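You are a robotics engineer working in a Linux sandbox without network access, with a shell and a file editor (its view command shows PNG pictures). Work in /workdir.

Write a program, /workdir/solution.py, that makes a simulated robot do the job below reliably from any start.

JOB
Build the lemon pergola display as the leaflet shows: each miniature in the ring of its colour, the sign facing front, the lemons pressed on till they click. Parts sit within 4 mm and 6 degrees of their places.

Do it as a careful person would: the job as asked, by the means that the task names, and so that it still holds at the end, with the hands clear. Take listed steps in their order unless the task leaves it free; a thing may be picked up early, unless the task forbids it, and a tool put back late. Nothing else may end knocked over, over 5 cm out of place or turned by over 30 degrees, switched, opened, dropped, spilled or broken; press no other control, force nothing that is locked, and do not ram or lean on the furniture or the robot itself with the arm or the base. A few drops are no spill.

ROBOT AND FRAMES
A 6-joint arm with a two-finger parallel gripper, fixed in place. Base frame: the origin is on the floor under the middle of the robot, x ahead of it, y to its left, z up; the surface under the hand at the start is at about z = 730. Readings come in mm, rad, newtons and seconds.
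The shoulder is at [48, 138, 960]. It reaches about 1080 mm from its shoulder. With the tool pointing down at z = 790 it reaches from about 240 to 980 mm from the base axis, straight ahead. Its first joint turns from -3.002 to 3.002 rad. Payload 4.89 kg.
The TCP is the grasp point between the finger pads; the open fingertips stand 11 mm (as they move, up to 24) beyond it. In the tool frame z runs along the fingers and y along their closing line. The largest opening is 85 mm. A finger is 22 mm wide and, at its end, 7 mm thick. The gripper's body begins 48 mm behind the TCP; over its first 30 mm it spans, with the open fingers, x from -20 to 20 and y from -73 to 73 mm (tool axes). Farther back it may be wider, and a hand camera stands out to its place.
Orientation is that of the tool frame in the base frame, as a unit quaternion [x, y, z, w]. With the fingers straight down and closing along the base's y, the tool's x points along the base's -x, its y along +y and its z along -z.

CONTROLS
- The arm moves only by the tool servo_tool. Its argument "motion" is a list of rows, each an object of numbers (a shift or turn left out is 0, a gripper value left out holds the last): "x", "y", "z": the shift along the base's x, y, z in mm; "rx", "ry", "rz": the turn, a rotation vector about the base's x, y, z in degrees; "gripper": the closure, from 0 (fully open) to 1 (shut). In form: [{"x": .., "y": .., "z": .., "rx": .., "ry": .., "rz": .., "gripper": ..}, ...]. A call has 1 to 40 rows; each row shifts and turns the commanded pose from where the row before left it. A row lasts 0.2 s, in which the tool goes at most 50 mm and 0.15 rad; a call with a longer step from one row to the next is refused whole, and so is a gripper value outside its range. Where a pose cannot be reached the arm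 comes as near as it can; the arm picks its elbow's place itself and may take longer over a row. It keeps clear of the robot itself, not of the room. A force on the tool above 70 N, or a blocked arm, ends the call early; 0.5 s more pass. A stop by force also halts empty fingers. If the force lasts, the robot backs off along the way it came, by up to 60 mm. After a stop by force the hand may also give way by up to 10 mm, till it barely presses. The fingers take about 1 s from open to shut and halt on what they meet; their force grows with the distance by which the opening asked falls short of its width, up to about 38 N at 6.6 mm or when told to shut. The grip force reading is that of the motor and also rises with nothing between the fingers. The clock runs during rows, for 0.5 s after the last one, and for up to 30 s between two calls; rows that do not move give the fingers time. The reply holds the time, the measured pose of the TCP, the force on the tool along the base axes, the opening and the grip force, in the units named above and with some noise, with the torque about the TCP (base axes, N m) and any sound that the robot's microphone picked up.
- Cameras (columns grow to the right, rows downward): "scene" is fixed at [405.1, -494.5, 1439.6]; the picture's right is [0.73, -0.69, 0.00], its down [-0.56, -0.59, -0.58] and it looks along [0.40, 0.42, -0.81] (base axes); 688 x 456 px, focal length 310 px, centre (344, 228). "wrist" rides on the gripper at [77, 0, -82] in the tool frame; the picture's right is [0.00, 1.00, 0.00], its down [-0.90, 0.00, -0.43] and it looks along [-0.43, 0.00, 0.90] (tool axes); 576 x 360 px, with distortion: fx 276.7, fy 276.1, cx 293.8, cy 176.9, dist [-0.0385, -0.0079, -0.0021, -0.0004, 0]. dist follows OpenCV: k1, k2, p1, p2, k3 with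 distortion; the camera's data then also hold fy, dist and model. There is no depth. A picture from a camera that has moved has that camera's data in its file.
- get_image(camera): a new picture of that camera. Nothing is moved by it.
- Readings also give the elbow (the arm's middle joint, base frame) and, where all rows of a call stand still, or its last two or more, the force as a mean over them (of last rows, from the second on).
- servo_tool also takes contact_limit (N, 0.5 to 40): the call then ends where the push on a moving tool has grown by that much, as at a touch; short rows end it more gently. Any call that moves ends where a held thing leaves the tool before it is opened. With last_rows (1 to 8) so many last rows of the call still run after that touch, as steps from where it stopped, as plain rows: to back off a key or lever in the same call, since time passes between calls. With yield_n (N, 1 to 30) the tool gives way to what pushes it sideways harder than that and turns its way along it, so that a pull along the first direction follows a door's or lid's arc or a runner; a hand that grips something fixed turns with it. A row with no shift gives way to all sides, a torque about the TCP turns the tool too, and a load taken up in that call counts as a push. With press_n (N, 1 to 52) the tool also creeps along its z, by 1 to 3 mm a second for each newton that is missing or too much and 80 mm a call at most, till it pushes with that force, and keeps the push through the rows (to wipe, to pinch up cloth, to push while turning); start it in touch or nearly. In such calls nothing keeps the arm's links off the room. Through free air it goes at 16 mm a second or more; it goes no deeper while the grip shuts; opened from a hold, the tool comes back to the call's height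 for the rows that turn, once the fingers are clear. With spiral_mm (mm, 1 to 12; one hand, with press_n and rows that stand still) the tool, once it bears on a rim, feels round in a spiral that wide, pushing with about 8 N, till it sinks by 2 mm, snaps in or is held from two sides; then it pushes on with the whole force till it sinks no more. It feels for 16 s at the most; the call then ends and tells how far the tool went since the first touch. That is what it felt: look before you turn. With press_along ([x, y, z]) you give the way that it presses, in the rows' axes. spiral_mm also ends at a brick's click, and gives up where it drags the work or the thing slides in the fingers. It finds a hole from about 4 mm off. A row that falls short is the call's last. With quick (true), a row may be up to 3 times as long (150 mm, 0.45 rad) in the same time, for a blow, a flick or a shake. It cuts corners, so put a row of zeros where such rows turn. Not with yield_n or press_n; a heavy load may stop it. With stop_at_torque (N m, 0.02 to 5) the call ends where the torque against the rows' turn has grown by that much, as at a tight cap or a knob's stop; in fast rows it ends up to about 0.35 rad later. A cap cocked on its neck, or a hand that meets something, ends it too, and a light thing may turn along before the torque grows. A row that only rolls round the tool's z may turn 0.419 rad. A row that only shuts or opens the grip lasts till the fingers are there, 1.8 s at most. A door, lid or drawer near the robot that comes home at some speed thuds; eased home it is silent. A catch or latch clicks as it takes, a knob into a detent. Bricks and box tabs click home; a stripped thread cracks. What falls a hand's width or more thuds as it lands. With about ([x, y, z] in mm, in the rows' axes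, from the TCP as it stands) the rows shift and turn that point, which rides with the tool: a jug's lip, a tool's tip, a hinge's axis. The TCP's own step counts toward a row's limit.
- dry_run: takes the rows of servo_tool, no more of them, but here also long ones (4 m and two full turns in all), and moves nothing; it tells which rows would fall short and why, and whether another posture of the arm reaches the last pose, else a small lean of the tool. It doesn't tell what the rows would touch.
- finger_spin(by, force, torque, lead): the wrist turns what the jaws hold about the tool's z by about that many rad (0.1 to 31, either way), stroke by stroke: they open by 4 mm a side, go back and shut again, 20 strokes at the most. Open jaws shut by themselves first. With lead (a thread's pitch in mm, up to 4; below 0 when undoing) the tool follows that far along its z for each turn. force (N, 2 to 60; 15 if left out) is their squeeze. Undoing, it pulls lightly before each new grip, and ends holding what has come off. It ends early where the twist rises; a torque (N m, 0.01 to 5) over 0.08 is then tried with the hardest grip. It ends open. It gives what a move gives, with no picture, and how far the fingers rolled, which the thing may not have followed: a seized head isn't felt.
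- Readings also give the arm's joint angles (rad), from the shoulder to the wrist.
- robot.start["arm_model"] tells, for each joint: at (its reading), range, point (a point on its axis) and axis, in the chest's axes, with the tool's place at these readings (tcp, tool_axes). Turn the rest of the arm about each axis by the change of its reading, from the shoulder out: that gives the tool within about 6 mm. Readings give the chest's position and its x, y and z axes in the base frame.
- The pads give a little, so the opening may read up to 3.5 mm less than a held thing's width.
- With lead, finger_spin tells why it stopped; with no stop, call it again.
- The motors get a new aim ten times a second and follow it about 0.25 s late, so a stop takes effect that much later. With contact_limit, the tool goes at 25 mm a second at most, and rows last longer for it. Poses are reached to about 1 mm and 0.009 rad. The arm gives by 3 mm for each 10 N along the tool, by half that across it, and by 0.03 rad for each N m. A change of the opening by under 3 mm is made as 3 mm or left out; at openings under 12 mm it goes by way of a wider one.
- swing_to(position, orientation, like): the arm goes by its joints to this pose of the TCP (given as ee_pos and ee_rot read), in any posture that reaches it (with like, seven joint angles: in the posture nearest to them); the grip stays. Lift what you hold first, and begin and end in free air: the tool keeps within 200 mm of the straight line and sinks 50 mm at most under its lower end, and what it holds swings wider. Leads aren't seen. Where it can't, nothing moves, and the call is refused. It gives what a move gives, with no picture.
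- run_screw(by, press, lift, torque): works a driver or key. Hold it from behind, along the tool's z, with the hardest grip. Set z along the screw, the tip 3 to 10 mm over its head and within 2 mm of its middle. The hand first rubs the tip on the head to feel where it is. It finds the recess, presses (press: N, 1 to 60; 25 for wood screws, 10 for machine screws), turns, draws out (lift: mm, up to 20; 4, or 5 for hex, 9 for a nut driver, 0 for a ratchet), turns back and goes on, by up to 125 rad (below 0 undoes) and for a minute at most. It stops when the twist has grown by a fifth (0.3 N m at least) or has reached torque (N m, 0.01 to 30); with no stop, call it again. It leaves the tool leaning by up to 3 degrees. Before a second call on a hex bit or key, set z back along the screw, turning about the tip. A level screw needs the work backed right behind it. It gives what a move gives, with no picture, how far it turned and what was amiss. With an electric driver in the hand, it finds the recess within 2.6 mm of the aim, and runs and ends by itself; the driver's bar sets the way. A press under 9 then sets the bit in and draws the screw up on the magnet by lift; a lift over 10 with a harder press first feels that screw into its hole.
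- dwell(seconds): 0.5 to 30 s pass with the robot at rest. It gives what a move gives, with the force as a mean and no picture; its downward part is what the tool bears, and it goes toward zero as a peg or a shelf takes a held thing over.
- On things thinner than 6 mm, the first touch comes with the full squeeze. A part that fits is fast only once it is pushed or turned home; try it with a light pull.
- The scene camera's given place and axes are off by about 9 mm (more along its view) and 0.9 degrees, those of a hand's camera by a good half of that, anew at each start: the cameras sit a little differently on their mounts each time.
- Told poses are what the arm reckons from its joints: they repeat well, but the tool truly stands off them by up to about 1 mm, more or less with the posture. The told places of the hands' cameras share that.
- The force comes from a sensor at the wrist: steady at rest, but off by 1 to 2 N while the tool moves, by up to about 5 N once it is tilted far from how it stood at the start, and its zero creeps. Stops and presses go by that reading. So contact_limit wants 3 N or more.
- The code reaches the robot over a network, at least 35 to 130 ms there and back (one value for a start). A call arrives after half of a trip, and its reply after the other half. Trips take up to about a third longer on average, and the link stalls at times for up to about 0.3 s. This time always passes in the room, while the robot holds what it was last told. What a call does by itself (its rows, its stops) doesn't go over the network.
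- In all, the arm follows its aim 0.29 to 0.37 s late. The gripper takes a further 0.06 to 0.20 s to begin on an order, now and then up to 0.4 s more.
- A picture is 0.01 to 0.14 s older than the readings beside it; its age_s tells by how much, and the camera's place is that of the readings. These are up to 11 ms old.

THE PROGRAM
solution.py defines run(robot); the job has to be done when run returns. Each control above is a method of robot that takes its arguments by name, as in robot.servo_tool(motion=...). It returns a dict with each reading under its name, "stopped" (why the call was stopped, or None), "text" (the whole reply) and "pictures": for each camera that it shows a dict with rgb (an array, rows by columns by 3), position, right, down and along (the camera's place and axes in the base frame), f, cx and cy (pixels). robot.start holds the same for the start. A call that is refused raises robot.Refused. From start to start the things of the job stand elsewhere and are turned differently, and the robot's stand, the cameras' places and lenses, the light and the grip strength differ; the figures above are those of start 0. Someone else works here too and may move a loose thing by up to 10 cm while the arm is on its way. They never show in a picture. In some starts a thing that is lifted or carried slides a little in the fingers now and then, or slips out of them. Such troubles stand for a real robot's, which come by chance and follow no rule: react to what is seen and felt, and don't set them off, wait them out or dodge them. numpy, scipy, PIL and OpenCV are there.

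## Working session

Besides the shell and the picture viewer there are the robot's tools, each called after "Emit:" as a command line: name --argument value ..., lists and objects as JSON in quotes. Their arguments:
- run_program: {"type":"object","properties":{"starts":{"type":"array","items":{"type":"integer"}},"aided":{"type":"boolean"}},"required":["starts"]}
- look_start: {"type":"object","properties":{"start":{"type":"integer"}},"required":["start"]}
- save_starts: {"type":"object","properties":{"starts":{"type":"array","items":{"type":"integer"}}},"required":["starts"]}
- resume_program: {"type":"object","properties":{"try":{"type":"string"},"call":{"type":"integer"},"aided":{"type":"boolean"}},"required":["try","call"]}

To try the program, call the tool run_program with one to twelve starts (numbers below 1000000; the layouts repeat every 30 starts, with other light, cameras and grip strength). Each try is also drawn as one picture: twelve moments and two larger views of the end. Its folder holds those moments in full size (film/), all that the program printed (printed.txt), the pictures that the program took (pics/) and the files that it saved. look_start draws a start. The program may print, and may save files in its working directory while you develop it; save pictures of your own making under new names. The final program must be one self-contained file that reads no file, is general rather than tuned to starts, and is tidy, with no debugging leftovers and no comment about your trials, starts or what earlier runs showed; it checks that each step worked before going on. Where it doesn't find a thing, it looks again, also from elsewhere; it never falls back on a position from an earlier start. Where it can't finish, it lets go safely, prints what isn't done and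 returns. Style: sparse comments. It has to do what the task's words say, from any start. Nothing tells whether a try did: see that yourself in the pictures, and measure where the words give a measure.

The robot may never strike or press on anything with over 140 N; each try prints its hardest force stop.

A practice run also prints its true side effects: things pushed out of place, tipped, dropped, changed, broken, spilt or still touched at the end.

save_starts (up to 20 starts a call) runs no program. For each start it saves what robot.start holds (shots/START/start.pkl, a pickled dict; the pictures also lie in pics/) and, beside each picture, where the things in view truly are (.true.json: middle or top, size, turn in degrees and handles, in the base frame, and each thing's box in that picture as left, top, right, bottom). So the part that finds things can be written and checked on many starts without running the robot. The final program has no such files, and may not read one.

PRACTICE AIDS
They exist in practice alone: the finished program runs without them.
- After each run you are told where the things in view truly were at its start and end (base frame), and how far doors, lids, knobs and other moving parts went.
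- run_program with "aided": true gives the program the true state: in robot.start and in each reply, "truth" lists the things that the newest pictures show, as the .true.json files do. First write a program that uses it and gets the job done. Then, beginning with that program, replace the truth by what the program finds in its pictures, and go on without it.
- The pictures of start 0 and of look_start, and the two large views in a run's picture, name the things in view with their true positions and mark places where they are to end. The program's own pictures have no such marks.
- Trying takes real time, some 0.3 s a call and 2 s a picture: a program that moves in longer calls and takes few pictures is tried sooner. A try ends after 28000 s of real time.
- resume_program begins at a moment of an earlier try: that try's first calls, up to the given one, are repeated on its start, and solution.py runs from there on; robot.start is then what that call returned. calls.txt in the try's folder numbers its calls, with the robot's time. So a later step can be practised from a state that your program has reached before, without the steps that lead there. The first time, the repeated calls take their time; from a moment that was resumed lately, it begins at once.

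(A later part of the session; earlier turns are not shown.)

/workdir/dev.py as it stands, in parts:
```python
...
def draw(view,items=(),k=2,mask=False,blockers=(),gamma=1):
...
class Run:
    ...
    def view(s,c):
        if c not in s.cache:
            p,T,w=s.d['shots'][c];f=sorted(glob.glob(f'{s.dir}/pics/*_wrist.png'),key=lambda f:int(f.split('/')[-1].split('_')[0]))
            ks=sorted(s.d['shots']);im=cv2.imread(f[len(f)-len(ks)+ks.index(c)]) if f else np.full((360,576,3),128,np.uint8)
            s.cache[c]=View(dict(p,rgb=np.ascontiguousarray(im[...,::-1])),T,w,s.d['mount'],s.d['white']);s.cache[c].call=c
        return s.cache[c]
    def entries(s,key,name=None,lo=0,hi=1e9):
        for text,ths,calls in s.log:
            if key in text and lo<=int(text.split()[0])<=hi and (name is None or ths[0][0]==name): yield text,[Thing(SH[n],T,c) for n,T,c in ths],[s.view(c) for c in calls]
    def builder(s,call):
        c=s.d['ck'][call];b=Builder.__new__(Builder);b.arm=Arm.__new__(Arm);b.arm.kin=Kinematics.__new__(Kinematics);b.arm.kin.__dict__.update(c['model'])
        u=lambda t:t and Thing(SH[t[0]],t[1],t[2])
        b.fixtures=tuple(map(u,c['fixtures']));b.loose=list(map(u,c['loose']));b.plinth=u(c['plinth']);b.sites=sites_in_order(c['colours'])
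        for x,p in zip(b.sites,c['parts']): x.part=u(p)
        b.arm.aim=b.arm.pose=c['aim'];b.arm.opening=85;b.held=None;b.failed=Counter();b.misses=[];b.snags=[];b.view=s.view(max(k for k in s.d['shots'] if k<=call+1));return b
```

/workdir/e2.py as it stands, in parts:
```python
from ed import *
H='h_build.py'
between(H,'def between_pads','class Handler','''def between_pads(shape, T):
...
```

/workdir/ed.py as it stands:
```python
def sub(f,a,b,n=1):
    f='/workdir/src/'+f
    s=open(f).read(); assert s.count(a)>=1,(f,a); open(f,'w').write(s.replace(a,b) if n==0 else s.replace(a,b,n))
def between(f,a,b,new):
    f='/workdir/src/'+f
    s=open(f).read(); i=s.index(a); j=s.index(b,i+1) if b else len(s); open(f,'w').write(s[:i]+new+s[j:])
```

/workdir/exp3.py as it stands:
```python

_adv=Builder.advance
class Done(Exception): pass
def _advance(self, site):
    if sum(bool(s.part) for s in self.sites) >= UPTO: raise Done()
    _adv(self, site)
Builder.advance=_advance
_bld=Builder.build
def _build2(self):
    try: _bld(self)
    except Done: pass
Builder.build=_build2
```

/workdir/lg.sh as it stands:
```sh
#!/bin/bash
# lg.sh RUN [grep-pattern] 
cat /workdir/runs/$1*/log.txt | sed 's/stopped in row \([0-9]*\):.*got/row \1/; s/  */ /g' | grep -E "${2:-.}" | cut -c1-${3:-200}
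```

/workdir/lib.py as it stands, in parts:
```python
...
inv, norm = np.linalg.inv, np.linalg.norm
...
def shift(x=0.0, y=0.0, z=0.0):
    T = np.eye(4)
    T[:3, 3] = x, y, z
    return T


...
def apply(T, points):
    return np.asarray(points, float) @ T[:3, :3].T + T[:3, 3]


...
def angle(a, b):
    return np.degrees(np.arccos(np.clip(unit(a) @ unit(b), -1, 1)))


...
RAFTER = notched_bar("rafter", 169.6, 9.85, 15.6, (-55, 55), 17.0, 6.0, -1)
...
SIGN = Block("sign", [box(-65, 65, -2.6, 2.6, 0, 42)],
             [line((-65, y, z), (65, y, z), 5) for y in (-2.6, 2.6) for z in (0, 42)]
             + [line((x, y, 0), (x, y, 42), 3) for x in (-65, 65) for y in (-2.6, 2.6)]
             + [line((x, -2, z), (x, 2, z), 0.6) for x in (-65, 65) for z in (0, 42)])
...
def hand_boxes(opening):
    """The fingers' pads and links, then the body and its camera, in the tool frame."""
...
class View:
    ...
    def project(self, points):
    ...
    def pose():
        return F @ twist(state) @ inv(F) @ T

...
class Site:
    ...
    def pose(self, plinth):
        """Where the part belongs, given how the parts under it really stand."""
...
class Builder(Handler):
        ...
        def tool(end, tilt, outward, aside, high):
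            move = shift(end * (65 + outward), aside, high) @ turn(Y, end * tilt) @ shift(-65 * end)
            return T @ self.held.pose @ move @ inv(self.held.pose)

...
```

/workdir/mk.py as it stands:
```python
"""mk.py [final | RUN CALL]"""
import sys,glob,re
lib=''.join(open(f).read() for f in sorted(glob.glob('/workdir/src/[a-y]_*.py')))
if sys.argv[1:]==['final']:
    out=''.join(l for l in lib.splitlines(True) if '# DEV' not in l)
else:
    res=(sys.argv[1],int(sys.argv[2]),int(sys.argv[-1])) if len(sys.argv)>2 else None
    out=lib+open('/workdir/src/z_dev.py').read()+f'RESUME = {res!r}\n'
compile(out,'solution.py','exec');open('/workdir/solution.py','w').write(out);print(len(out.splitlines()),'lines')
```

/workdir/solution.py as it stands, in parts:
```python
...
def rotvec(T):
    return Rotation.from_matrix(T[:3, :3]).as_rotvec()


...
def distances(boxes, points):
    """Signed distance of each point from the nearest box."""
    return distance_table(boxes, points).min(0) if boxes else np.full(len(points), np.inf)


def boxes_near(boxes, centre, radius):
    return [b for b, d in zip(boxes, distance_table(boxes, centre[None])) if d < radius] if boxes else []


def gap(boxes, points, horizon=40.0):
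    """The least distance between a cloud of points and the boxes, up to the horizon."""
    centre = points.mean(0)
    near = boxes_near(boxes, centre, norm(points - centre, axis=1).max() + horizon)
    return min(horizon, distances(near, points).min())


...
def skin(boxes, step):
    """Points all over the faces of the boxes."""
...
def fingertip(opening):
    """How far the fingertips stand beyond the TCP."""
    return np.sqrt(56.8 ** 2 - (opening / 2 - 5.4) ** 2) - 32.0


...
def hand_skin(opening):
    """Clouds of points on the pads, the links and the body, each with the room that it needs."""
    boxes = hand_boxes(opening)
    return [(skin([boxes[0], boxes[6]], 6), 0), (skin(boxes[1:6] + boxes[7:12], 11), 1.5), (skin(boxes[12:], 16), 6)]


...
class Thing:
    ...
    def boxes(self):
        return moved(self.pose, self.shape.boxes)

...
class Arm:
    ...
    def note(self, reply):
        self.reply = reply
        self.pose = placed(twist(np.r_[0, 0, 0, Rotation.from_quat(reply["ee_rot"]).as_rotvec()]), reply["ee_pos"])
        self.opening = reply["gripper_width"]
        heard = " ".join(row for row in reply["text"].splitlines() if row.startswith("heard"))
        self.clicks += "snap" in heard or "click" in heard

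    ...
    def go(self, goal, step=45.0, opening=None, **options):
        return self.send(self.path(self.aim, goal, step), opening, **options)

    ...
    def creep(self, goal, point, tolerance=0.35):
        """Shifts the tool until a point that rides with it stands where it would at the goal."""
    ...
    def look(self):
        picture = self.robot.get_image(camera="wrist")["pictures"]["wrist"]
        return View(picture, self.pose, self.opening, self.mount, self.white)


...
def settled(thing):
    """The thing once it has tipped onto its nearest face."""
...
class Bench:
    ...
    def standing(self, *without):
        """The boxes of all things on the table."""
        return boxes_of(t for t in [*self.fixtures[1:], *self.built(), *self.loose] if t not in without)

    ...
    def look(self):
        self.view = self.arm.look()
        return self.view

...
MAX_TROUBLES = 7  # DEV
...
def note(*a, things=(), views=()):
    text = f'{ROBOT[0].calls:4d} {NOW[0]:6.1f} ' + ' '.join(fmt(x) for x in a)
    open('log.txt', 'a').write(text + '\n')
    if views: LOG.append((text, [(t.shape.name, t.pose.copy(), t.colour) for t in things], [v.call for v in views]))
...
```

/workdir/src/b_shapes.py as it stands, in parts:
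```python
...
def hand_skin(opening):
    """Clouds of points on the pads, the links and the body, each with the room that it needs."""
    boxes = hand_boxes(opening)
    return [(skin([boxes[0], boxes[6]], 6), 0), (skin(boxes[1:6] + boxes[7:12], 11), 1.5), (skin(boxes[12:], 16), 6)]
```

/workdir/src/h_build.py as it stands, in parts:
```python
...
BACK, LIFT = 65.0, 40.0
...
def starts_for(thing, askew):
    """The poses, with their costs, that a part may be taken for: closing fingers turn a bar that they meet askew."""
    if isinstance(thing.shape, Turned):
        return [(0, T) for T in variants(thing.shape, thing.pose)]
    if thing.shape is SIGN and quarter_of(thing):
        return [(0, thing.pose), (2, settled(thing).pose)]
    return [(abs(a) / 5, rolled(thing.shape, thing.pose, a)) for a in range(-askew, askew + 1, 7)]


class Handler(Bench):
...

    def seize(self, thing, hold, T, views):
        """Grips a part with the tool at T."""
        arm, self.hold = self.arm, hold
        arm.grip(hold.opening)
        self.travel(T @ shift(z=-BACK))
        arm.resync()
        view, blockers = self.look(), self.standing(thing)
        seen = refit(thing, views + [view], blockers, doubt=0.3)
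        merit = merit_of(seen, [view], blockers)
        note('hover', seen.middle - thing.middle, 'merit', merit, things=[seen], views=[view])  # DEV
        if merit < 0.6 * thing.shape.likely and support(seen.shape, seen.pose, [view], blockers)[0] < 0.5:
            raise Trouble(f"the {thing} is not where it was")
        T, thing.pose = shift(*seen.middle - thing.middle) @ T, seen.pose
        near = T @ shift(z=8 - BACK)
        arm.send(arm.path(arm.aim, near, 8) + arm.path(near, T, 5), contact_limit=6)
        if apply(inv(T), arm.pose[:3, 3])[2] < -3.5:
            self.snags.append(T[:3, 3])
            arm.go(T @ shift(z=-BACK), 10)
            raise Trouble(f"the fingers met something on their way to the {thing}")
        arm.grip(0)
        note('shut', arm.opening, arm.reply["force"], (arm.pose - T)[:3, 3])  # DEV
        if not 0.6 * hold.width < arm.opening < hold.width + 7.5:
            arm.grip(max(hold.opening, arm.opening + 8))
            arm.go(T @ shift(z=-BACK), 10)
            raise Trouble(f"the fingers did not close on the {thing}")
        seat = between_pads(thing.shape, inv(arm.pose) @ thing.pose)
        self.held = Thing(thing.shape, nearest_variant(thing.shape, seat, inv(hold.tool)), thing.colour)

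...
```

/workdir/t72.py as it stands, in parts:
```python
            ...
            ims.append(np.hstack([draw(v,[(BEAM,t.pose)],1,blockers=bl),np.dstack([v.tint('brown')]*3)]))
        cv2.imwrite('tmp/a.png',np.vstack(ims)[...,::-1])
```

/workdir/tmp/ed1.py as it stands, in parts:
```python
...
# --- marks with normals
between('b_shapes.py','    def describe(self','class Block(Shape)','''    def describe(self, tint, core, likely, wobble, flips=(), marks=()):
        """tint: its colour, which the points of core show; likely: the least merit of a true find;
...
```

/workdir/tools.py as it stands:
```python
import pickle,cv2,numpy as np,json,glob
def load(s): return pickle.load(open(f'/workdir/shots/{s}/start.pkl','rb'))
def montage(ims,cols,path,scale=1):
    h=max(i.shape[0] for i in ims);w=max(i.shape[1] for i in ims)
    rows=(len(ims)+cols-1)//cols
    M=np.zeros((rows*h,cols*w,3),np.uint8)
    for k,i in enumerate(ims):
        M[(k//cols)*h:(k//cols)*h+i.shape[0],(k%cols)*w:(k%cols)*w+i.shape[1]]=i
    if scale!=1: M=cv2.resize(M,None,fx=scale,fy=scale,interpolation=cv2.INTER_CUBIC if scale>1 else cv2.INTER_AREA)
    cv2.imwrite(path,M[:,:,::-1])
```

View /workdir/runs/054_start25/film.png

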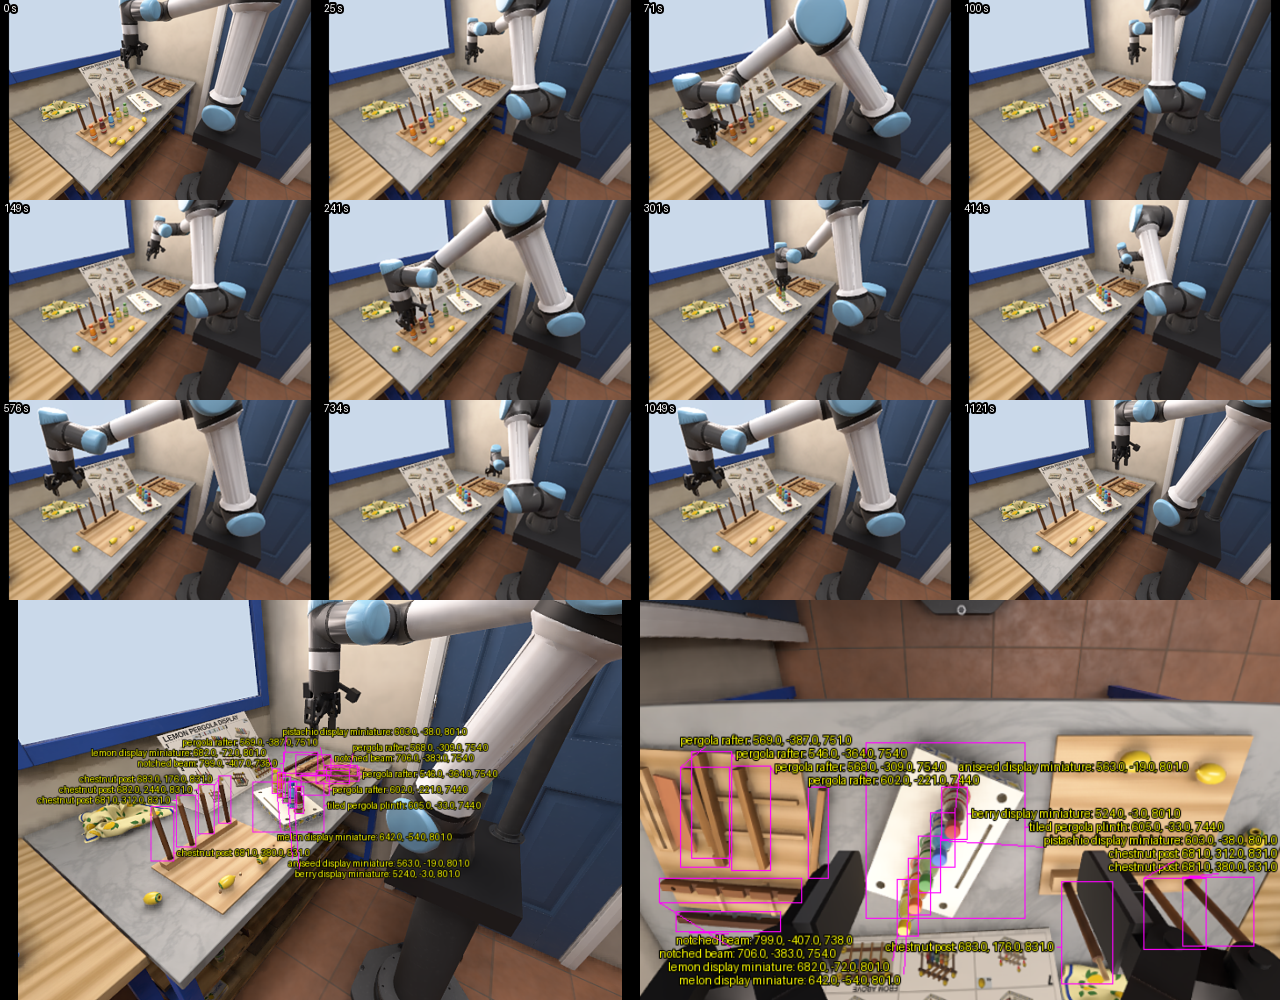

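```bash
cd /workdir && cat > t76.py <<'E'
from dev import *
r=Run('054_start25');tiles=[]
for ck,cs in ((260,(266,268)),(302,(304,306,309)),(345,(352,))):
    b=r.builder(ck) if ck>260 else None
    for c in cs:
        L=[t for t in (b.loose if b else next(r.entries('inspect rafter'))[1]) if t.shape in (RAFTER,SIGN)]
        im=draw(r.view(c),[(t.shape,t.pose) for t in L],1).copy();cv2.putText(im,f'{c}',(5,20),0,.6,(255,0,255),2);tiles.append(im)
    print([(str(t),t.middle,round(angle(t.pose[:3,2],Z))) for t in L])
cv2.imwrite('tmp/a.png',np.vstack([np.hstack(tiles[i:i+2]) for i in range(0,len(tiles),2)])[...,::-1])
E
python3 t76.py
```

```text
[('rafter', array([ 561.27, -405.71,  752.75]), 14)]
[('rafter', array([ 545.55, -364.61,  754.81]), 0), ('rafter', array([ 601.73, -221.52,  744.46]), 14), ('rafter', array([ 567.41, -309.97,  754.42]), 1), ('rafter', array([ 567.8 , -386.91,  751.45]), 92), ('sign', array([ 561.59, -431.67,  747.91]), 109)]
[('rafter', array([ 545.63, -365.14,  754.23]), 1), ('rafter', array([ 602.29, -221.55,  744.11]), 14), ('rafter', array([ 568.11, -309.5 ,  754.49]), 1), ('rafter', array([ 567.94, -386.54,  751.63]), 86), ('sign', array([ 561.65, -431.57,  747.77]), 71)]
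```

View /workdir/tmp/a.png

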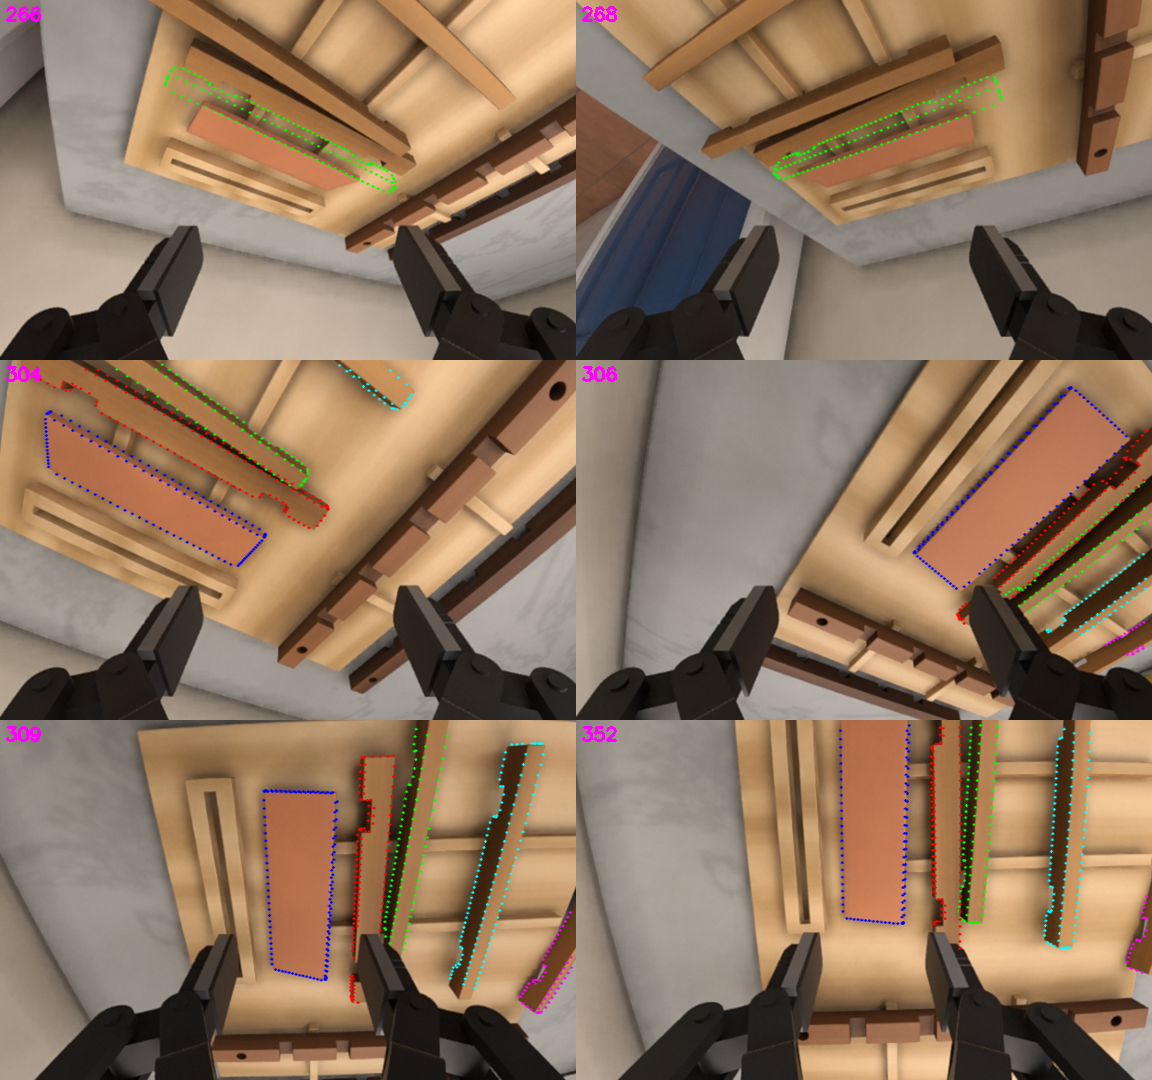

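```bash
cd /workdir && ls runs/054_start25; sed -n '48,54p' runs/054_start25/calls.txt | cut -c1-300; grep -n "^ *31[01]" runs/054_start25/calls.txt | cut -c1-400; cat > t77.py <<'E'
from dev import *
r=Run('054_start25');tiles=[]
for ck,c,op in ((302,309,56),(345,352,49)):
    b=r.builder(ck);v=r.view(c);tr=b.fixtures[3]
    T=v.tool@shift(z=65)
    im=draw(v,[(tr.shape,tr.pose)],2).copy()
    for k in (0,6):
        B,h=hand_boxes(op)[k];P=apply(T@B,[(x*h[0],y*h[1],h[2]) for x,y in ((1,1),(1,-1),(-1,-1),(-1,1))]);print(P.mean(0),apply(inv(tr.pose),P).tolist())
        cv2.polylines(im,[(v.project(P)*2).astype(np.int32)],True,(255,0,255),1)
    print(v.opening,T[:3,3],T[:3,2],T[:3,1])
    tiles.append(im[:600,200:900])
cv2.imwrite('tmp/a.png',np.hstack(tiles)[...,::-1])
E
python3 t77.py
```

```text
calls.txt
dump.pkl
film
film.png
log.txt
pics
printed.txt
solution.py
48 79.5 s servo_tool
49 81.6 s servo_tool
50 87.7 s servo_tool
51 87.8 s get_image
52 89.7 s servo_tool
53 89.8 s get_image
54 94.9 s servo_tool
310:310 631.8 s servo_tool
311:311 633.8 s servo_tool
[ 563.93 -401.76  742.41] [[22.983886571138385, -64.57089765538524, 12.15006833754262], [29.980175355505935, -64.79738925386494, 12.1246753945901], [30.691334940383342, -42.8096220002318, 11.944833116769473], [23.695046156015906, -42.5831304017521, 11.970226059722108]]
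[ 558.14 -464.5   742.18] [[93.65793399969073, -44.84804638654896, 11.716296630195416], [86.66164521532329, -44.62155478806926, 11.74168957314805], [85.95048563044583, -66.6093220417024, 11.921531850968563], [92.94677441481338, -66.8358136401821, 11.896138908016042]]
56.2 [ 561.19 -433.22  762.4 ] [-0.01  0.   -1.  ] [0.09 1.   0.  ]
[ 609.44 -408.25  743.21] [[26.883073067274438, -18.740167194973537, 15.835716361327968], [33.87984969541816, -18.952570656494117, 15.836975486594156], [34.5244365307538, 2.246078457002227, 9.988746389288508], [27.527659902610196, 2.4584819185229208, 9.987487264022434]]
[ 604.36 -464.01  743.22] [[90.49864955590334, 0.5468507648371315, 9.998819391417214], [83.50187292775962, 0.7592542263579389, 9.997560266151027], [82.85728609242386, -20.43939488713852, 15.845789363456788], [89.85406272056764, -20.6517983486591, 15.847048488722862]]
49.0 [ 612.59 -436.64  763.94] [-0.26  0.02 -0.96] [ 0.09  1.   -0.  ]
```

View /workdir/tmp/a.png

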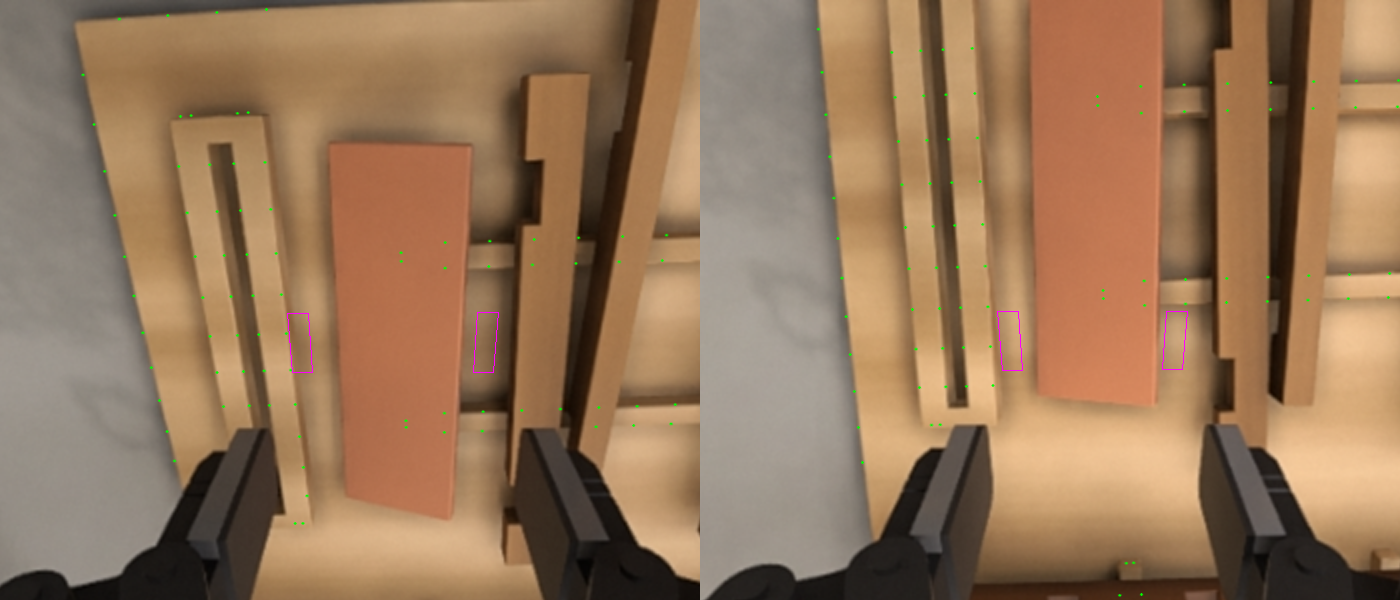

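```bash
cd /workdir && python3 - <<'E'
from ed import *
sub('h_build.py','''            self.snags.append(T[:3, 3])
''','''            note('snag', apply(inv(T), arm.pose[:3, 3]), np.degrees(rotvec(inv(T) @ arm.pose)), arm.opening, T[:3, :3].T @ arm.reply["force"], 100 * T[:3, :3].T @ arm.reply["wrist_torque"], things=[thing], views=[self.look()])  # DEV
            self.snags.append(T[:3, 3])
''')
E
python3 mk.py 054_start25 345 && cat exp3.py >> solution.py && echo "UPTO=6;MAX_TROUBLES=0" >> solution.py
```

```text
2303 lines
```

Emit:
resume_program --try "054_start25" --call 345

```text
start 25: the program ran to its end; ended at 730 s after 13 calls; force stops 0; side effects: pg lemon3 on the floor; picture: runs/055_start25/film.png
truly, at the start (base frame, mm): tiled pergola plinth middle [605.0, -33.0, 744.0], turned 156.0 degrees; chestnut post middle [681.0, 380.0, 831.0], turned -89.0 degrees; chestnut post middle [681.0, 312.0, 831.0], turned -89.0 degrees; chestnut post middle [682.0, 244.0, 831.0], turned -89.0 degrees; chestnut post middle [683.0, 176.0, 831.0], turned -89.0 degrees; notched beam middle [799.0, -407.0, 738.0], turned 88.0 degrees; notched beam middle [706.0, -382.0, 754.0], turned -94.0 degrees; pergola rafter middle [602.0, -221.0, 744.0], turned -107.0 degrees; pergola rafter middle [568.0, -309.0, 754.0], turned -94.0 degrees; pergola rafter middle [545.0, -366.0, 754.0], turned 87.0 degrees; pergola rafter middle [562.0, -409.0, 754.0], turned -94.0 degrees; lemon display miniature middle [587.0, 220.0, 789.0], turned -76.0 degrees; melon display miniature middle [586.0, 391.0, 789.0], turned -109.0 degrees; pistachio display miniature middle [588.0, 163.0, 789.0], turned -65.0 degrees; aniseed display miniature middle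 [587.0, 277.0, 789.0], turned -87.0 degrees; berry display miniature middle [586.0, 334.0, 789.0], turned -98.0 degrees
truly, at the end (base frame, mm): tiled pergola plinth middle [605.0, -33.0, 744.0], turned 156.0 degrees; chestnut post middle [681.0, 380.0, 831.0], turned -89.0 degrees; chestnut post middle [681.0, 312.0, 831.0], turned -89.0 degrees; chestnut post middle [682.0, 244.0, 831.0], turned -89.0 degrees; chestnut post middle [683.0, 176.0, 831.0], turned -89.0 degrees; notched beam middle [799.0, -407.0, 738.0], turned 88.0 degrees; notched beam middle [706.0, -383.0, 754.0], turned -93.0 degrees; pergola rafter middle [602.0, -221.0, 744.0], turned -107.0 degrees; pergola rafter middle [568.0, -309.0, 754.0], turned -93.0 degrees; pergola rafter middle [546.0, -364.0, 754.0], turned 84.0 degrees; pergola rafter middle [568.0, -387.0, 751.0], turned -148.0 degrees; lemon display miniature middle [682.0, -72.0, 801.0], turned -105.0 degrees; melon display miniature middle [642.0, -54.0, 801.0], turned -147.0 degrees; pistachio display miniature middle [603.0, -38.0, 801.0], turned -90.0 degrees; aniseed display miniature middle [563.0, -19.0, 801.0], turned -113.0 degrees; berry display miniature middle [524.0, -3.0, 801.0], turned -137.0 degrees
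Not placed: 1 x sign, 4 x post, 2 x beam, 4 x rafter, 4 x lemon; a part would not stay in its place.
calls 358 cpu 7
```

```bash
cd /workdir && ./lg.sh 055_start25 . 170 | tail -6; python3 - <<'E'
from dev import *
r=Run('055_start25')
for text,ths,vs in r.entries('snag'):
    v=vs[0];im=draw(v,[(t.shape,t.pose) for t in ths],3).copy()
    for k in (0,6):
        B,h=v.fingers[k];P=apply(B,[(x*h[0],y*h[1],h[2]) for x,y in ((1,1),(1,-1),(-1,-1),(-1,1))]);print(P)
        cv2.polylines(im,[(v.project(P)*3+1).astype(np.int32)],True,(255,0,255),1)
    cv2.imwrite('tmp/a.png',im[300:1000,400:1400,::-1])
E
```

```text
 347 702.7 --- checkpoint 5 cpu 0.51
 351 710.1 inspect sign [561.4 -431.1 748.1] [-0.2 0.5 0.3] tilt 70.96 merit 0.66
 351 710.1 stage sign 11.77 tilts 15.51 15.00 open 49 [-50.9 22.3 21.0] to [730.4 90.9 755.4]
 354 717.9 hover [-0.2 0.1 -0.1] merit 0.60
 356 721.9 snag [0.4 -0.8 -3.6] [-0.2 0.1 -0.2] 49.00 [1.0 -0.1 -0.5] [-4.2 -12.6 -4.3]
 357 724.2 TROUBLE the fingers met something on their way to the sign
[[ 599.03 -403.52  749.1 ]
 [ 598.42 -410.49  749.07]
 [ 619.52 -412.31  743.14]
 [ 620.13 -405.34  743.17]]
[[ 614.63 -468.1   742.91]
 [ 615.24 -461.13  742.94]
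 [ 594.14 -459.3   748.87]
 [ 593.53 -466.28  748.84]]
```

View /workdir/tmp/a.png

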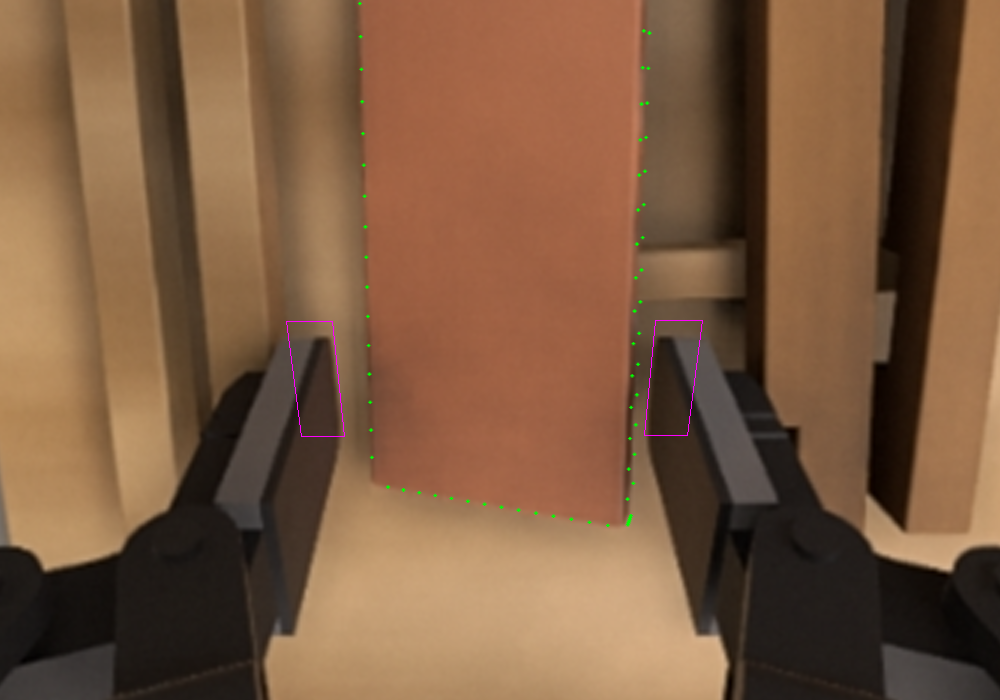

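```bash
cd /workdir && python3 mk.py 054_start25 345 && cat exp3.py >> solution.py && cat >> solution.py <<'E'
UPTO=6;MAX_TROUBLES=0
_n=note
def note(*a,**k):
    _n(*a,**k)
    if a[0]=='snag':
        import sys
        f=sys._getframe(1).f_locals;arm,T=f['arm'],f['T']
        _n(arm.reply['stopped'],arm.reply['text'][-420:])
        for lim in (6,12):
            ok=arm.go(arm.aim@shift(z=7),1.5,contact_limit=lim)
            _n(ok,apply(inv(T), arm.pose[:3, 3]),T[:3, :3].T @ arm.reply["force"], 100 * T[:3, :3].T @ arm.reply["wrist_torque"])
        arm.go(arm.aim@shift(z=2),1)
        _n(apply(inv(T), arm.pose[:3, 3]),T[:3, :3].T @ arm.reply["force"], 100 * T[:3, :3].T @ arm.reply["wrist_torque"])
E
```

```text
2303 lines
```

Emit:
resume_program --try "054_start25" --call 345

```text
start 25: the program ran to its end; ended at 736 s after 16 calls; force stops 0; side effects: pg lemon3 on the floor; picture: runs/056_start25/film.png
truly, at the start (base frame, mm): tiled pergola plinth middle [605.0, -33.0, 744.0], turned 156.0 degrees; chestnut post middle [681.0, 380.0, 831.0], turned -89.0 degrees; chestnut post middle [681.0, 312.0, 831.0], turned -89.0 degrees; chestnut post middle [682.0, 244.0, 831.0], turned -89.0 degrees; chestnut post middle [683.0, 176.0, 831.0], turned -89.0 degrees; notched beam middle [799.0, -407.0, 738.0], turned 88.0 degrees; notched beam middle [706.0, -382.0, 754.0], turned -94.0 degrees; pergola rafter middle [602.0, -221.0, 744.0], turned -107.0 degrees; pergola rafter middle [568.0, -309.0, 754.0], turned -94.0 degrees; pergola rafter middle [545.0, -366.0, 754.0], turned 87.0 degrees; pergola rafter middle [562.0, -409.0, 754.0], turned -94.0 degrees; lemon display miniature middle [587.0, 220.0, 789.0], turned -76.0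 degrees; melon display miniature middle [586.0, 391.0, 789.0], turned -109.0 degrees; pistachio display miniature middle [588.0, 163.0, 789.0], turned -65.0 degrees; aniseed display miniature middle [587.0, 277.0, 789.0], turned -87.0 degrees; berry display miniature middle [586.0, 334.0, 789.0], turned -98.0 degrees
truly, at the end (base frame, mm): tiled pergola plinth middle [605.0, -33.0, 744.0], turned 156.0 degrees; chestnut post middle [681.0, 380.0, 831.0], turned -89.0 degrees; chestnut post middle [681.0, 312.0, 831.0], turned -89.0 degrees; chestnut post middle [682.0, 244.0, 831.0], turned -89.0 degrees; chestnut post middle [683.0, 176.0, 831.0], turned -89.0 degrees; notched beam middle [799.0, -407.0, 738.0], turned 88.0 degrees; notched beam middle [706.0, -383.0, 754.0], turned -93.0 degrees; pergola rafter middle [602.0, -221.0, 744.0], turned -107.0 degrees; pergola rafter middle [568.0, -309.0, 754.0], turned -93.0 degrees; pergola rafter middle [545.0, -364.0, 754.0], turned 84.0 degrees; pergola rafter middle [568.0, -387.0, 751.0], turned -148.0 degrees; lemon display miniature middle [682.0, -72.0, 801.0], turned -105.0 degrees; melon display miniature middle [642.0, -54.0, 801.0], turned -147.0 degrees; pistachio display miniature middle [603.0, -38.0, 801.0], turned -90.0 degrees; aniseed display miniature middle [563.0, -19.0, 801.0], turned -113.0 degrees; berry display miniature middle [524.0, -3.0, 801.0], turned -137.0 degrees
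Not placed: 1 x sign, 4 x post, 2 x beam, 4 x rafter, 4 x lemon; a part would not stay in its place.
calls 361 cpu 7
```

```bash
cd /workdir && tail -16 runs/056_start25/log.txt | cut -c1-400
```

```text
 351  710.1 inspect sign [561.6 -431.2 748.2] [-0.0 0.4 0.4] tilt 71.09 merit 0.64
 351  710.1 stage sign 11.91 tilts 15.64 15.00 open 49 [-50.9 22.3 21.0] to [730.4 90.9 755.4]
 354  719.1 hover [-0.4 0.0 -0.1] merit 0.62
 356  723.0 snag [0.2 0.1 -3.7] [0.2 0.1 0.2] 49.00 [1.1 -0.2 -0.2] [-2.2 -15.8 -4.8]
 356  723.0 stopped in row 14: the force on the tool changed by as much as was asked; the commanded pose now lies on the row's line, as far along as the tool got .0
grip_force: 0.1
joint angles: [-0.796, 0.862, 0.0, 1.295, 1.95, 1.751, -0.686]
elbow: [291.0, -226.3, 1236.9]
joints allow a turn about the tool's z of: [3.665, -2.269]
chest position: [-0.0, 0.0, 960.2]
chest axes: [[1.0, 0.0, 0.0], [0.0, 1.0, 0.0], [0.0, 0.0, 1.0]]
stopped in row 14: the force on the tool changed by as much as was asked; the commanded pose now lies on the row's line, as far along as the tool got
 357  724.7 False [0.2 0.1 -3.7] [1.0 0.6 -0.2] [2.4 -10.1 -4.5]
 358  726.4 True [0.1 -1.0 -2.9] [2.1 0.2 -11.5] [36.9 -19.2 -4.2]
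 359  727.6 [0.2 -1.6 -2.5] [3.5 -0.3 -14.9] [48.3 -16.2 -3.1]
 360  729.9 TROUBLE the fingers met something on their way to the sign
```

```bash
cd /workdir && python3 - <<'E'
from ed import *
sub('h_build.py','''    def seize(self, thing, hold, T, views):
''','''    def centred(self, thing, hold, T):
        """T, shifted along the closing line to where the fingers have most room between a part and what lies beside it."""
        def room(P):
            pads = apply(shift(z=4) @ P, hand_skin(hold.opening)[0][0])
            return min(4.5, gap(self.standing(thing), pads), gap(thing.boxes, pads) + 1.5)

        return max((T @ shift(y=y) for y in sorted(np.arange(-5, 5.1, 0.5), key=abs)), key=room)

    def seize(self, thing, hold, T, views):
''')
sub('h_build.py','''        near = T @ shift(z=8 - BACK)
''','''        if not np.allclose(T, self.centred(thing, hold, T)): note('centred', (inv(T) @ self.centred(thing, hold, T))[1, 3])  # DEV
        T = self.centred(thing, hold, T)
        near = T @ shift(z=8 - BACK)
''')
E
python3 mk.py 054_start25 345 && cat exp3.py >> solution.py && echo "UPTO=6;MAX_TROUBLES=3" >> solution.py
```

```text
2313 lines
```

Emit:
resume_program --try "054_start25" --call 345

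```text
start 25: the program ran to its end; ended at 1125 s after 166 calls; force stops 0; side effects: pg lemon3 on the floor; picture: runs/057_start25/film.png
truly, at the start (base frame, mm): tiled pergola plinth middle [605.0, -33.0, 744.0], turned 156.0 degrees; chestnut post middle [681.0, 380.0, 831.0], turned -89.0 degrees; chestnut post middle [681.0, 312.0, 831.0], turned -89.0 degrees; chestnut post middle [682.0, 244.0, 831.0], turned -89.0 degrees; chestnut post middle [683.0, 176.0, 831.0], turned -89.0 degrees; notched beam middle [799.0, -407.0, 738.0], turned 88.0 degrees; notched beam middle [706.0, -382.0, 754.0], turned -94.0 degrees; pergola rafter middle [602.0, -221.0, 744.0], turned -107.0 degrees; pergola rafter middle [568.0, -309.0, 754.0], turned -94.0 degrees; pergola rafter middle [545.0, -366.0, 754.0], turned 87.0 degrees; pergola rafter middle [562.0, -409.0, 754.0], turned -94.0 degrees; lemon display miniature middle [587.0, 220.0, 789.0], turned -76.0 degrees; melon display miniature middle [586.0, 391.0, 789.0], turned -109.0 degrees; pistachio display miniature middle [588.0, 163.0, 789.0], turned -65.0 degrees; aniseed display miniature middle [587.0, 277.0, 789.0], turned -87.0 degrees; berry display miniature middle [586.0, 334.0, 789.0], turned -98.0 degrees
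truly, at the end (base frame, mm): tiled pergola plinth middle [605.0, -33.0, 744.0], turned 156.0 degrees; chestnut post middle [681.0, 380.0, 831.0], turned -89.0 degrees; chestnut post middle [681.0, 312.0, 831.0], turned -89.0 degrees; chestnut post middle [682.0, 244.0, 831.0], turned -89.0 degrees; chestnut post middle [683.0, 176.0, 831.0], turned -89.0 degrees; notched beam middle [799.0, -407.0, 738.0], turned 88.0 degrees; notched beam middle [706.0, -383.0, 754.0], turned -93.0 degrees; pergola rafter middle [602.0, -221.0, 744.0], turned -107.0 degrees; pergola rafter middle [568.0, -309.0, 754.0], turned -93.0 degrees; pergola rafter middle [546.0, -364.0, 754.0], turned 84.0 degrees; pergola rafter middle [434.0, -468.0, 735.0], turned 180.0 degrees; lemon display miniature middle [682.0, -72.0, 801.0], turned -105.0 degrees; melon display miniature middle [642.0, -54.0, 801.0], turned -147.0 degrees; pistachio display miniature middle [603.0, -38.0, 801.0], turned -90.0 degrees; aniseed display miniature middle [563.0, -19.0, 801.0], turned -113.0 degrees; berry display miniature middle [524.0, -3.0, 801.0], turned -137.0 degrees
Not placed: 1 x sign, 4 x post, 2 x beam, 4 x rafter, 4 x lemon; the fingers did not close on the sign.
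calls 511 cpu 294
```

```bash
cd /workdir && ./lg.sh 057_start25 . 170 | grep -v creep | tail -60
```

```text
 347 702.7 --- checkpoint 5 cpu 0.54
 351 710.5 inspect sign [561.2 -431.2 748.1] [-0.4 0.4 0.3] tilt 71.11 merit 0.65
 351 710.5 stage sign 12.03 tilts 15.60 15.00 open 49 [-50.9 22.3 21.0] to [730.4 90.9 755.4]
 354 718.7 hover [-0.0 0.0 -0.1] merit 0.60
 354 718.7 centred 1.50
 356 722.7 snag [0.4 -0.5 -3.6] [-0.0 -0.3 0.3] 49.00 [0.9 0.4 -0.4] [-1.5 -10.8 -5.6]
 357 725.0 TROUBLE the fingers met something on their way to the sign
 391 791.5 surveyed 14 15 [-0.1 -0.1 -0.1]
 391 791.5 --- checkpoint 5 cpu 125.26
 395 827.2 inspect sign [561.5 -431.0 748.3] [-0.3 0.7 0.5] tilt 71.03 merit 0.64
 395 827.2 stage sign 12.51 tilts 14.47 15.00 open 56 [-6.1 22.3 21.0] to [587.2 350.1 762.9]
 398 835.2 hover [-0.1 -0.1 -0.2] merit 0.65
 400 839.0 snag [-0.2 0.4 -8.0] [-0.2 0.1 0.2] 56.20 [-0.3 -0.7 -1.4] [-13.2 -0.8 1.3]
 401 841.0 TROUBLE the fingers met something on their way to the sign
 435 911.0 surveyed 14 15 [0.0 0.0 -0.0]
 435 911.0 --- checkpoint 5 cpu 229.73
 439 948.3 inspect sign [561.2 -431.0 748.2] [-0.2 1.9 -4.6] tilt 70.96 merit 0.65
 439 948.3 stage sign 16.21 tilts 15.45 15.00 open 49 [-57.9 22.3 21.0] to [737.4 90.9 755.4]
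 442 956.6 hover [0.0 -0.0 -0.1] merit 0.63
 442 956.6 centred 1.00
 444 962.8 shut 20.90 [-2.8 7.1 20.8] [1.8 0.9 12.4]
 446 967.5 TROUBLE the fingers did not close on the sign
 480 1023.8 surveyed 14 15 [-0.1 0.0 0.2]
 480 1023.8 --- checkpoint 5 cpu 274.94
 480 1023.8 hemmed in sign [563.1 -446.1 748.4] 30.00
 484 1052.4 inspect sign [562.2 -445.7 748.7] [-0.9 0.4 0.3] tilt 87.04 merit 0.65
 488 1060.7 inspect rafter [568.7 -387.0 751.6] [0.2 -0.1 -0.1] tilt 90.18 merit 0.66
 488 1060.7 stage rafter 9.47 tilts 29.98 30.00 open 30 [82.4 -27.7 -0.0] to [434.1 -386.5 763.1]
 491 1075.1 hover [0.0 0.1 -0.0] merit 0.74
 493 1080.3 shut 16.00 [-1.5 0.4 -0.1] [0.5 0.7 0.3]
 498 1090.1 in hand 0 [-0.0 0.1 0.0] [-0.3 0.0 -0.5] merit 0.71
 498 1090.1 in hand 0.05 [-0.1 0.1 -0.1] [-0.3 0.2 -0.5] merit 0.72
 498 1090.1 in hand 0.17 [0.1 0.1 -0.4] [-0.3 0.3 -0.5] merit 0.73
 504 1099.8 set down 0.08
 506 1103.3 --- checkpoint 5 cpu 288.86
 506 1103.3 hemmed in sign [562.2 -445.7 748.7] 30.00
 510 1115.7 inspect sign [563.0 -445.8 748.9] [0.8 -0.1 0.1] tilt 86.98 merit 0.67
 510 1115.7 TROUBLE the sign can't be taken
```

```bash
cd /workdir && python3 mk.py 054_start25 345 && cat exp3.py >> solution.py && cat >> solution.py <<'E'
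UPTO=6;MAX_TROUBLES=0
_n=note
def note(*a,**k):
    _n(*a,**k)
    if a[0]=='snag':
        import sys
        f=sys._getframe(1).f_locals;arm,T,b=f['arm'],f['T'],f['self']
        for dy,op in ((1,49),(2,49),(3,49),(4,49)):
            arm.go(T@shift(y=dy,z=-8),2)
            arm.creep(T@shift(y=dy,z=-8),20*Z)
            ok=arm.go(arm.aim@shift(z=16),1.5,contact_limit=10)
            _n('dy',dy,ok,apply(inv(T), arm.pose[:3, 3]),arm.opening,T[:3, :3].T @ arm.reply["force"], 100 * T[:3, :3].T @ arm.reply["wrist_torque"],apply(inv(b.fixtures[3].pose)@arm.pose,(-11,-31.5,fingertip(49))),things=[f['thing']],views=[b.look()])
E
```

```text
2313 lines
```

Emit:
resume_program --try "054_start25" --call 345

```text
start 25: the program ran to its end; ended at 760 s after 36 calls; force stops 0; side effects: pg lemon3 on the floor; picture: runs/058_start25/film.png
truly, at the start (base frame, mm): tiled pergola plinth middle [605.0, -33.0, 744.0], turned 156.0 degrees; chestnut post middle [681.0, 380.0, 831.0], turned -89.0 degrees; chestnut post middle [681.0, 312.0, 831.0], turned -89.0 degrees; chestnut post middle [682.0, 244.0, 831.0], turned -89.0 degrees; chestnut post middle [683.0, 176.0, 831.0], turned -89.0 degrees; notched beam middle [799.0, -407.0, 738.0], turned 88.0 degrees; notched beam middle [706.0, -382.0, 754.0], turned -94.0 degrees; pergola rafter middle [602.0, -221.0, 744.0], turned -107.0 degrees; pergola rafter middle [568.0, -309.0, 754.0], turned -94.0 degrees; pergola rafter middle [545.0, -366.0, 754.0], turned 87.0 degrees; pergola rafter middle [562.0, -409.0, 754.0], turned -94.0 degrees; lemon display miniature middle [587.0, 220.0, 789.0], turned -76.0 degrees; melon display miniature middle [586.0, 391.0, 789.0], turned -109.0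 degrees; pistachio display miniature middle [588.0, 163.0, 789.0], turned -65.0 degrees; aniseed display miniature middle [587.0, 277.0, 789.0], turned -87.0 degrees; berry display miniature middle [586.0, 334.0, 789.0], turned -98.0 degrees
truly, at the end (base frame, mm): tiled pergola plinth middle [605.0, -33.0, 744.0], turned 156.0 degrees; chestnut post middle [681.0, 380.0, 831.0], turned -89.0 degrees; chestnut post middle [681.0, 312.0, 831.0], turned -89.0 degrees; chestnut post middle [682.0, 244.0, 831.0], turned -89.0 degrees; chestnut post middle [683.0, 176.0, 831.0], turned -89.0 degrees; notched beam middle [799.0, -407.0, 738.0], turned 88.0 degrees; notched beam middle [706.0, -383.0, 754.0], turned -93.0 degrees; pergola rafter middle [602.0, -221.0, 744.0], turned -107.0 degrees; pergola rafter middle [568.0, -309.0, 754.0], turned -93.0 degrees; pergola rafter middle [545.0, -364.0, 754.0], turned 86.0 degrees; pergola rafter middle [568.0, -384.0, 751.0], turned 53.0 degrees; lemon display miniature middle [682.0, -72.0, 801.0], turned -105.0 degrees; melon display miniature middle [642.0, -54.0, 801.0], turned -147.0 degrees; pistachio display miniature middle [603.0, -38.0, 801.0], turned -90.0 degrees; aniseed display miniature middle [563.0, -19.0, 801.0], turned -113.0 degrees; berry display miniature middle [524.0, -3.0, 801.0], turned -137.0 degrees
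Not placed: 1 x sign, 4 x post, 2 x beam, 4 x rafter, 4 x lemon; a part would not stay in its place.
calls 381 cpu 7
```

```bash
cd /workdir && grep -v creep runs/058_start25/log.txt | tail -8 | cut -c1-200
```

```text
 354  718.6 hover [-0.4 0.1 -0.1] merit 0.60
 354  718.6 centred 1.50
 356  722.6 snag [0.3 -0.5 -3.7] [0.1 -0.0 0.2] 49.00 [0.7 0.2 -0.3] [-1.2 -10.8 -6.6]
 363  730.5 dy 1 False [-0.3 2.3 1.1] 49.00 [1.1 1.5 -0.6] [-10.2 -12.1 -4.9] [85.8 -0.1 8.0]
 369  738.2 dy 2 False [-0.5 2.7 1.2] 49.00 [1.0 1.7 -1.0] [1.1 -8.1 -2.8] [85.4 0.0 7.7]
 373  744.0 dy 3 False [-0.1 2.6 1.6] 49.00 [0.2 0.4 -0.3] [4.9 -7.3 -4.9] [85.6 -0.4 7.6]
 379  751.6 dy 4 False [0.3 3.4 1.3] 49.00 [0.9 -0.5 -0.9] [-0.8 -13.9 -5.4] [84.8 -0.7 7.9]
 380  753.9 TROUBLE the fingers met something on their way to the sign
```

```bash
cd /workdir && python3 - <<'E'
from ed import *
sub('b_shapes.py','''    return [(skin([boxes[0], boxes[6]], 6), 0), (skin(boxes[1:6] + boxes[7:12], 11), 1.5), (skin(boxes[12:], 16), 6)]
''','''    pad = skin(boxes[:1], 6)
    pad[:, 1] += 3 * ((pad[:, 1] > opening / 2 + 6) & (pad[:, 2] < fingertip(opening) - 4))
    return [(np.vstack([pad, pad * [1, -1, 1]]), 0), (skin(boxes[1:6] + boxes[7:12], 11), 1.5), (skin(boxes[12:], 16), 6)]
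''')
sub('b_shapes.py','''    """Clouds of points on the pads, the links and the body, each with the room that it needs."""''','''    """Points on the pads (thicker above their tips), the links and the body, each cloud with the room that it needs."""''')
between('h_build.py','''        def room(P):
            pads''','''    def seize(''','''        def squeeze(P):
            pads = apply(shift(z=4) @ P, hand_skin(hold.opening)[0][0])
            room = np.minimum(distances(beside, pads), distances(thing.boxes, pads) + 1.5)
            return round(np.square(np.maximum(0, 4.5 - room)).sum())

        beside = boxes_near(self.standing(thing), T[:3, 3], 80)
        return min((T @ shift(y=y) for y in sorted(np.arange(-5, 5.1, 0.5), key=abs)), key=squeeze)

''')
E
grep -n "def centred" -A14 src/h_build.py; python3 mk.py 054_start25 345 && cat exp3.py >> solution.py && echo "UPTO=6;MAX_TROUBLES=3" >> solution.py
```

```text
115:    def centred(self, thing, hold, T):
116-        """T, shifted along the closing line to where the fingers have most room between a part and what lies beside it."""
117-        def squeeze(P):
118-            pads = apply(shift(z=4) @ P, hand_skin(hold.opening)[0][0])
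119-            room = np.minimum(distances(beside, pads), distances(thing.boxes, pads) + 1.5)
120-            return round(np.square(np.maximum(0, 4.5 - room)).sum())
121-
122-        beside = boxes_near(self.standing(thing), T[:3, 3], 80)
123-        return min((T @ shift(y=y) for y in sorted(np.arange(-5, 5.1, 0.5), key=abs)), key=squeeze)
124-
125-    def seize(self, thing, hold, T, views):
126-        """Grips a part with the tool at T."""
127-        arm, self.hold = self.arm, hold
128-        arm.grip(hold.opening)
129-        self.travel(T @ shift(z=-BACK))
2317 lines
```

```bash
cd /workdir && python3 - <<'E'
from ed import *
sub('h_build.py','''        return [(0, thing.pose), (2, settled(thing).pose)]
''','''        return [(cost + abs(aside) + 2 * up, shift(z=up) @ T @ shift(z=aside))
                for cost, T in ((0, thing.pose), (2, settled(thing).pose)) for aside in (0, -2.5, 2.5) for up in (0, 1.5)]
''')
E
python3 mk.py 054_start25 345 && cat exp3.py >> solution.py && echo "UPTO=6;MAX_TROUBLES=3" >> solution.py
```

```text
2318 lines
```

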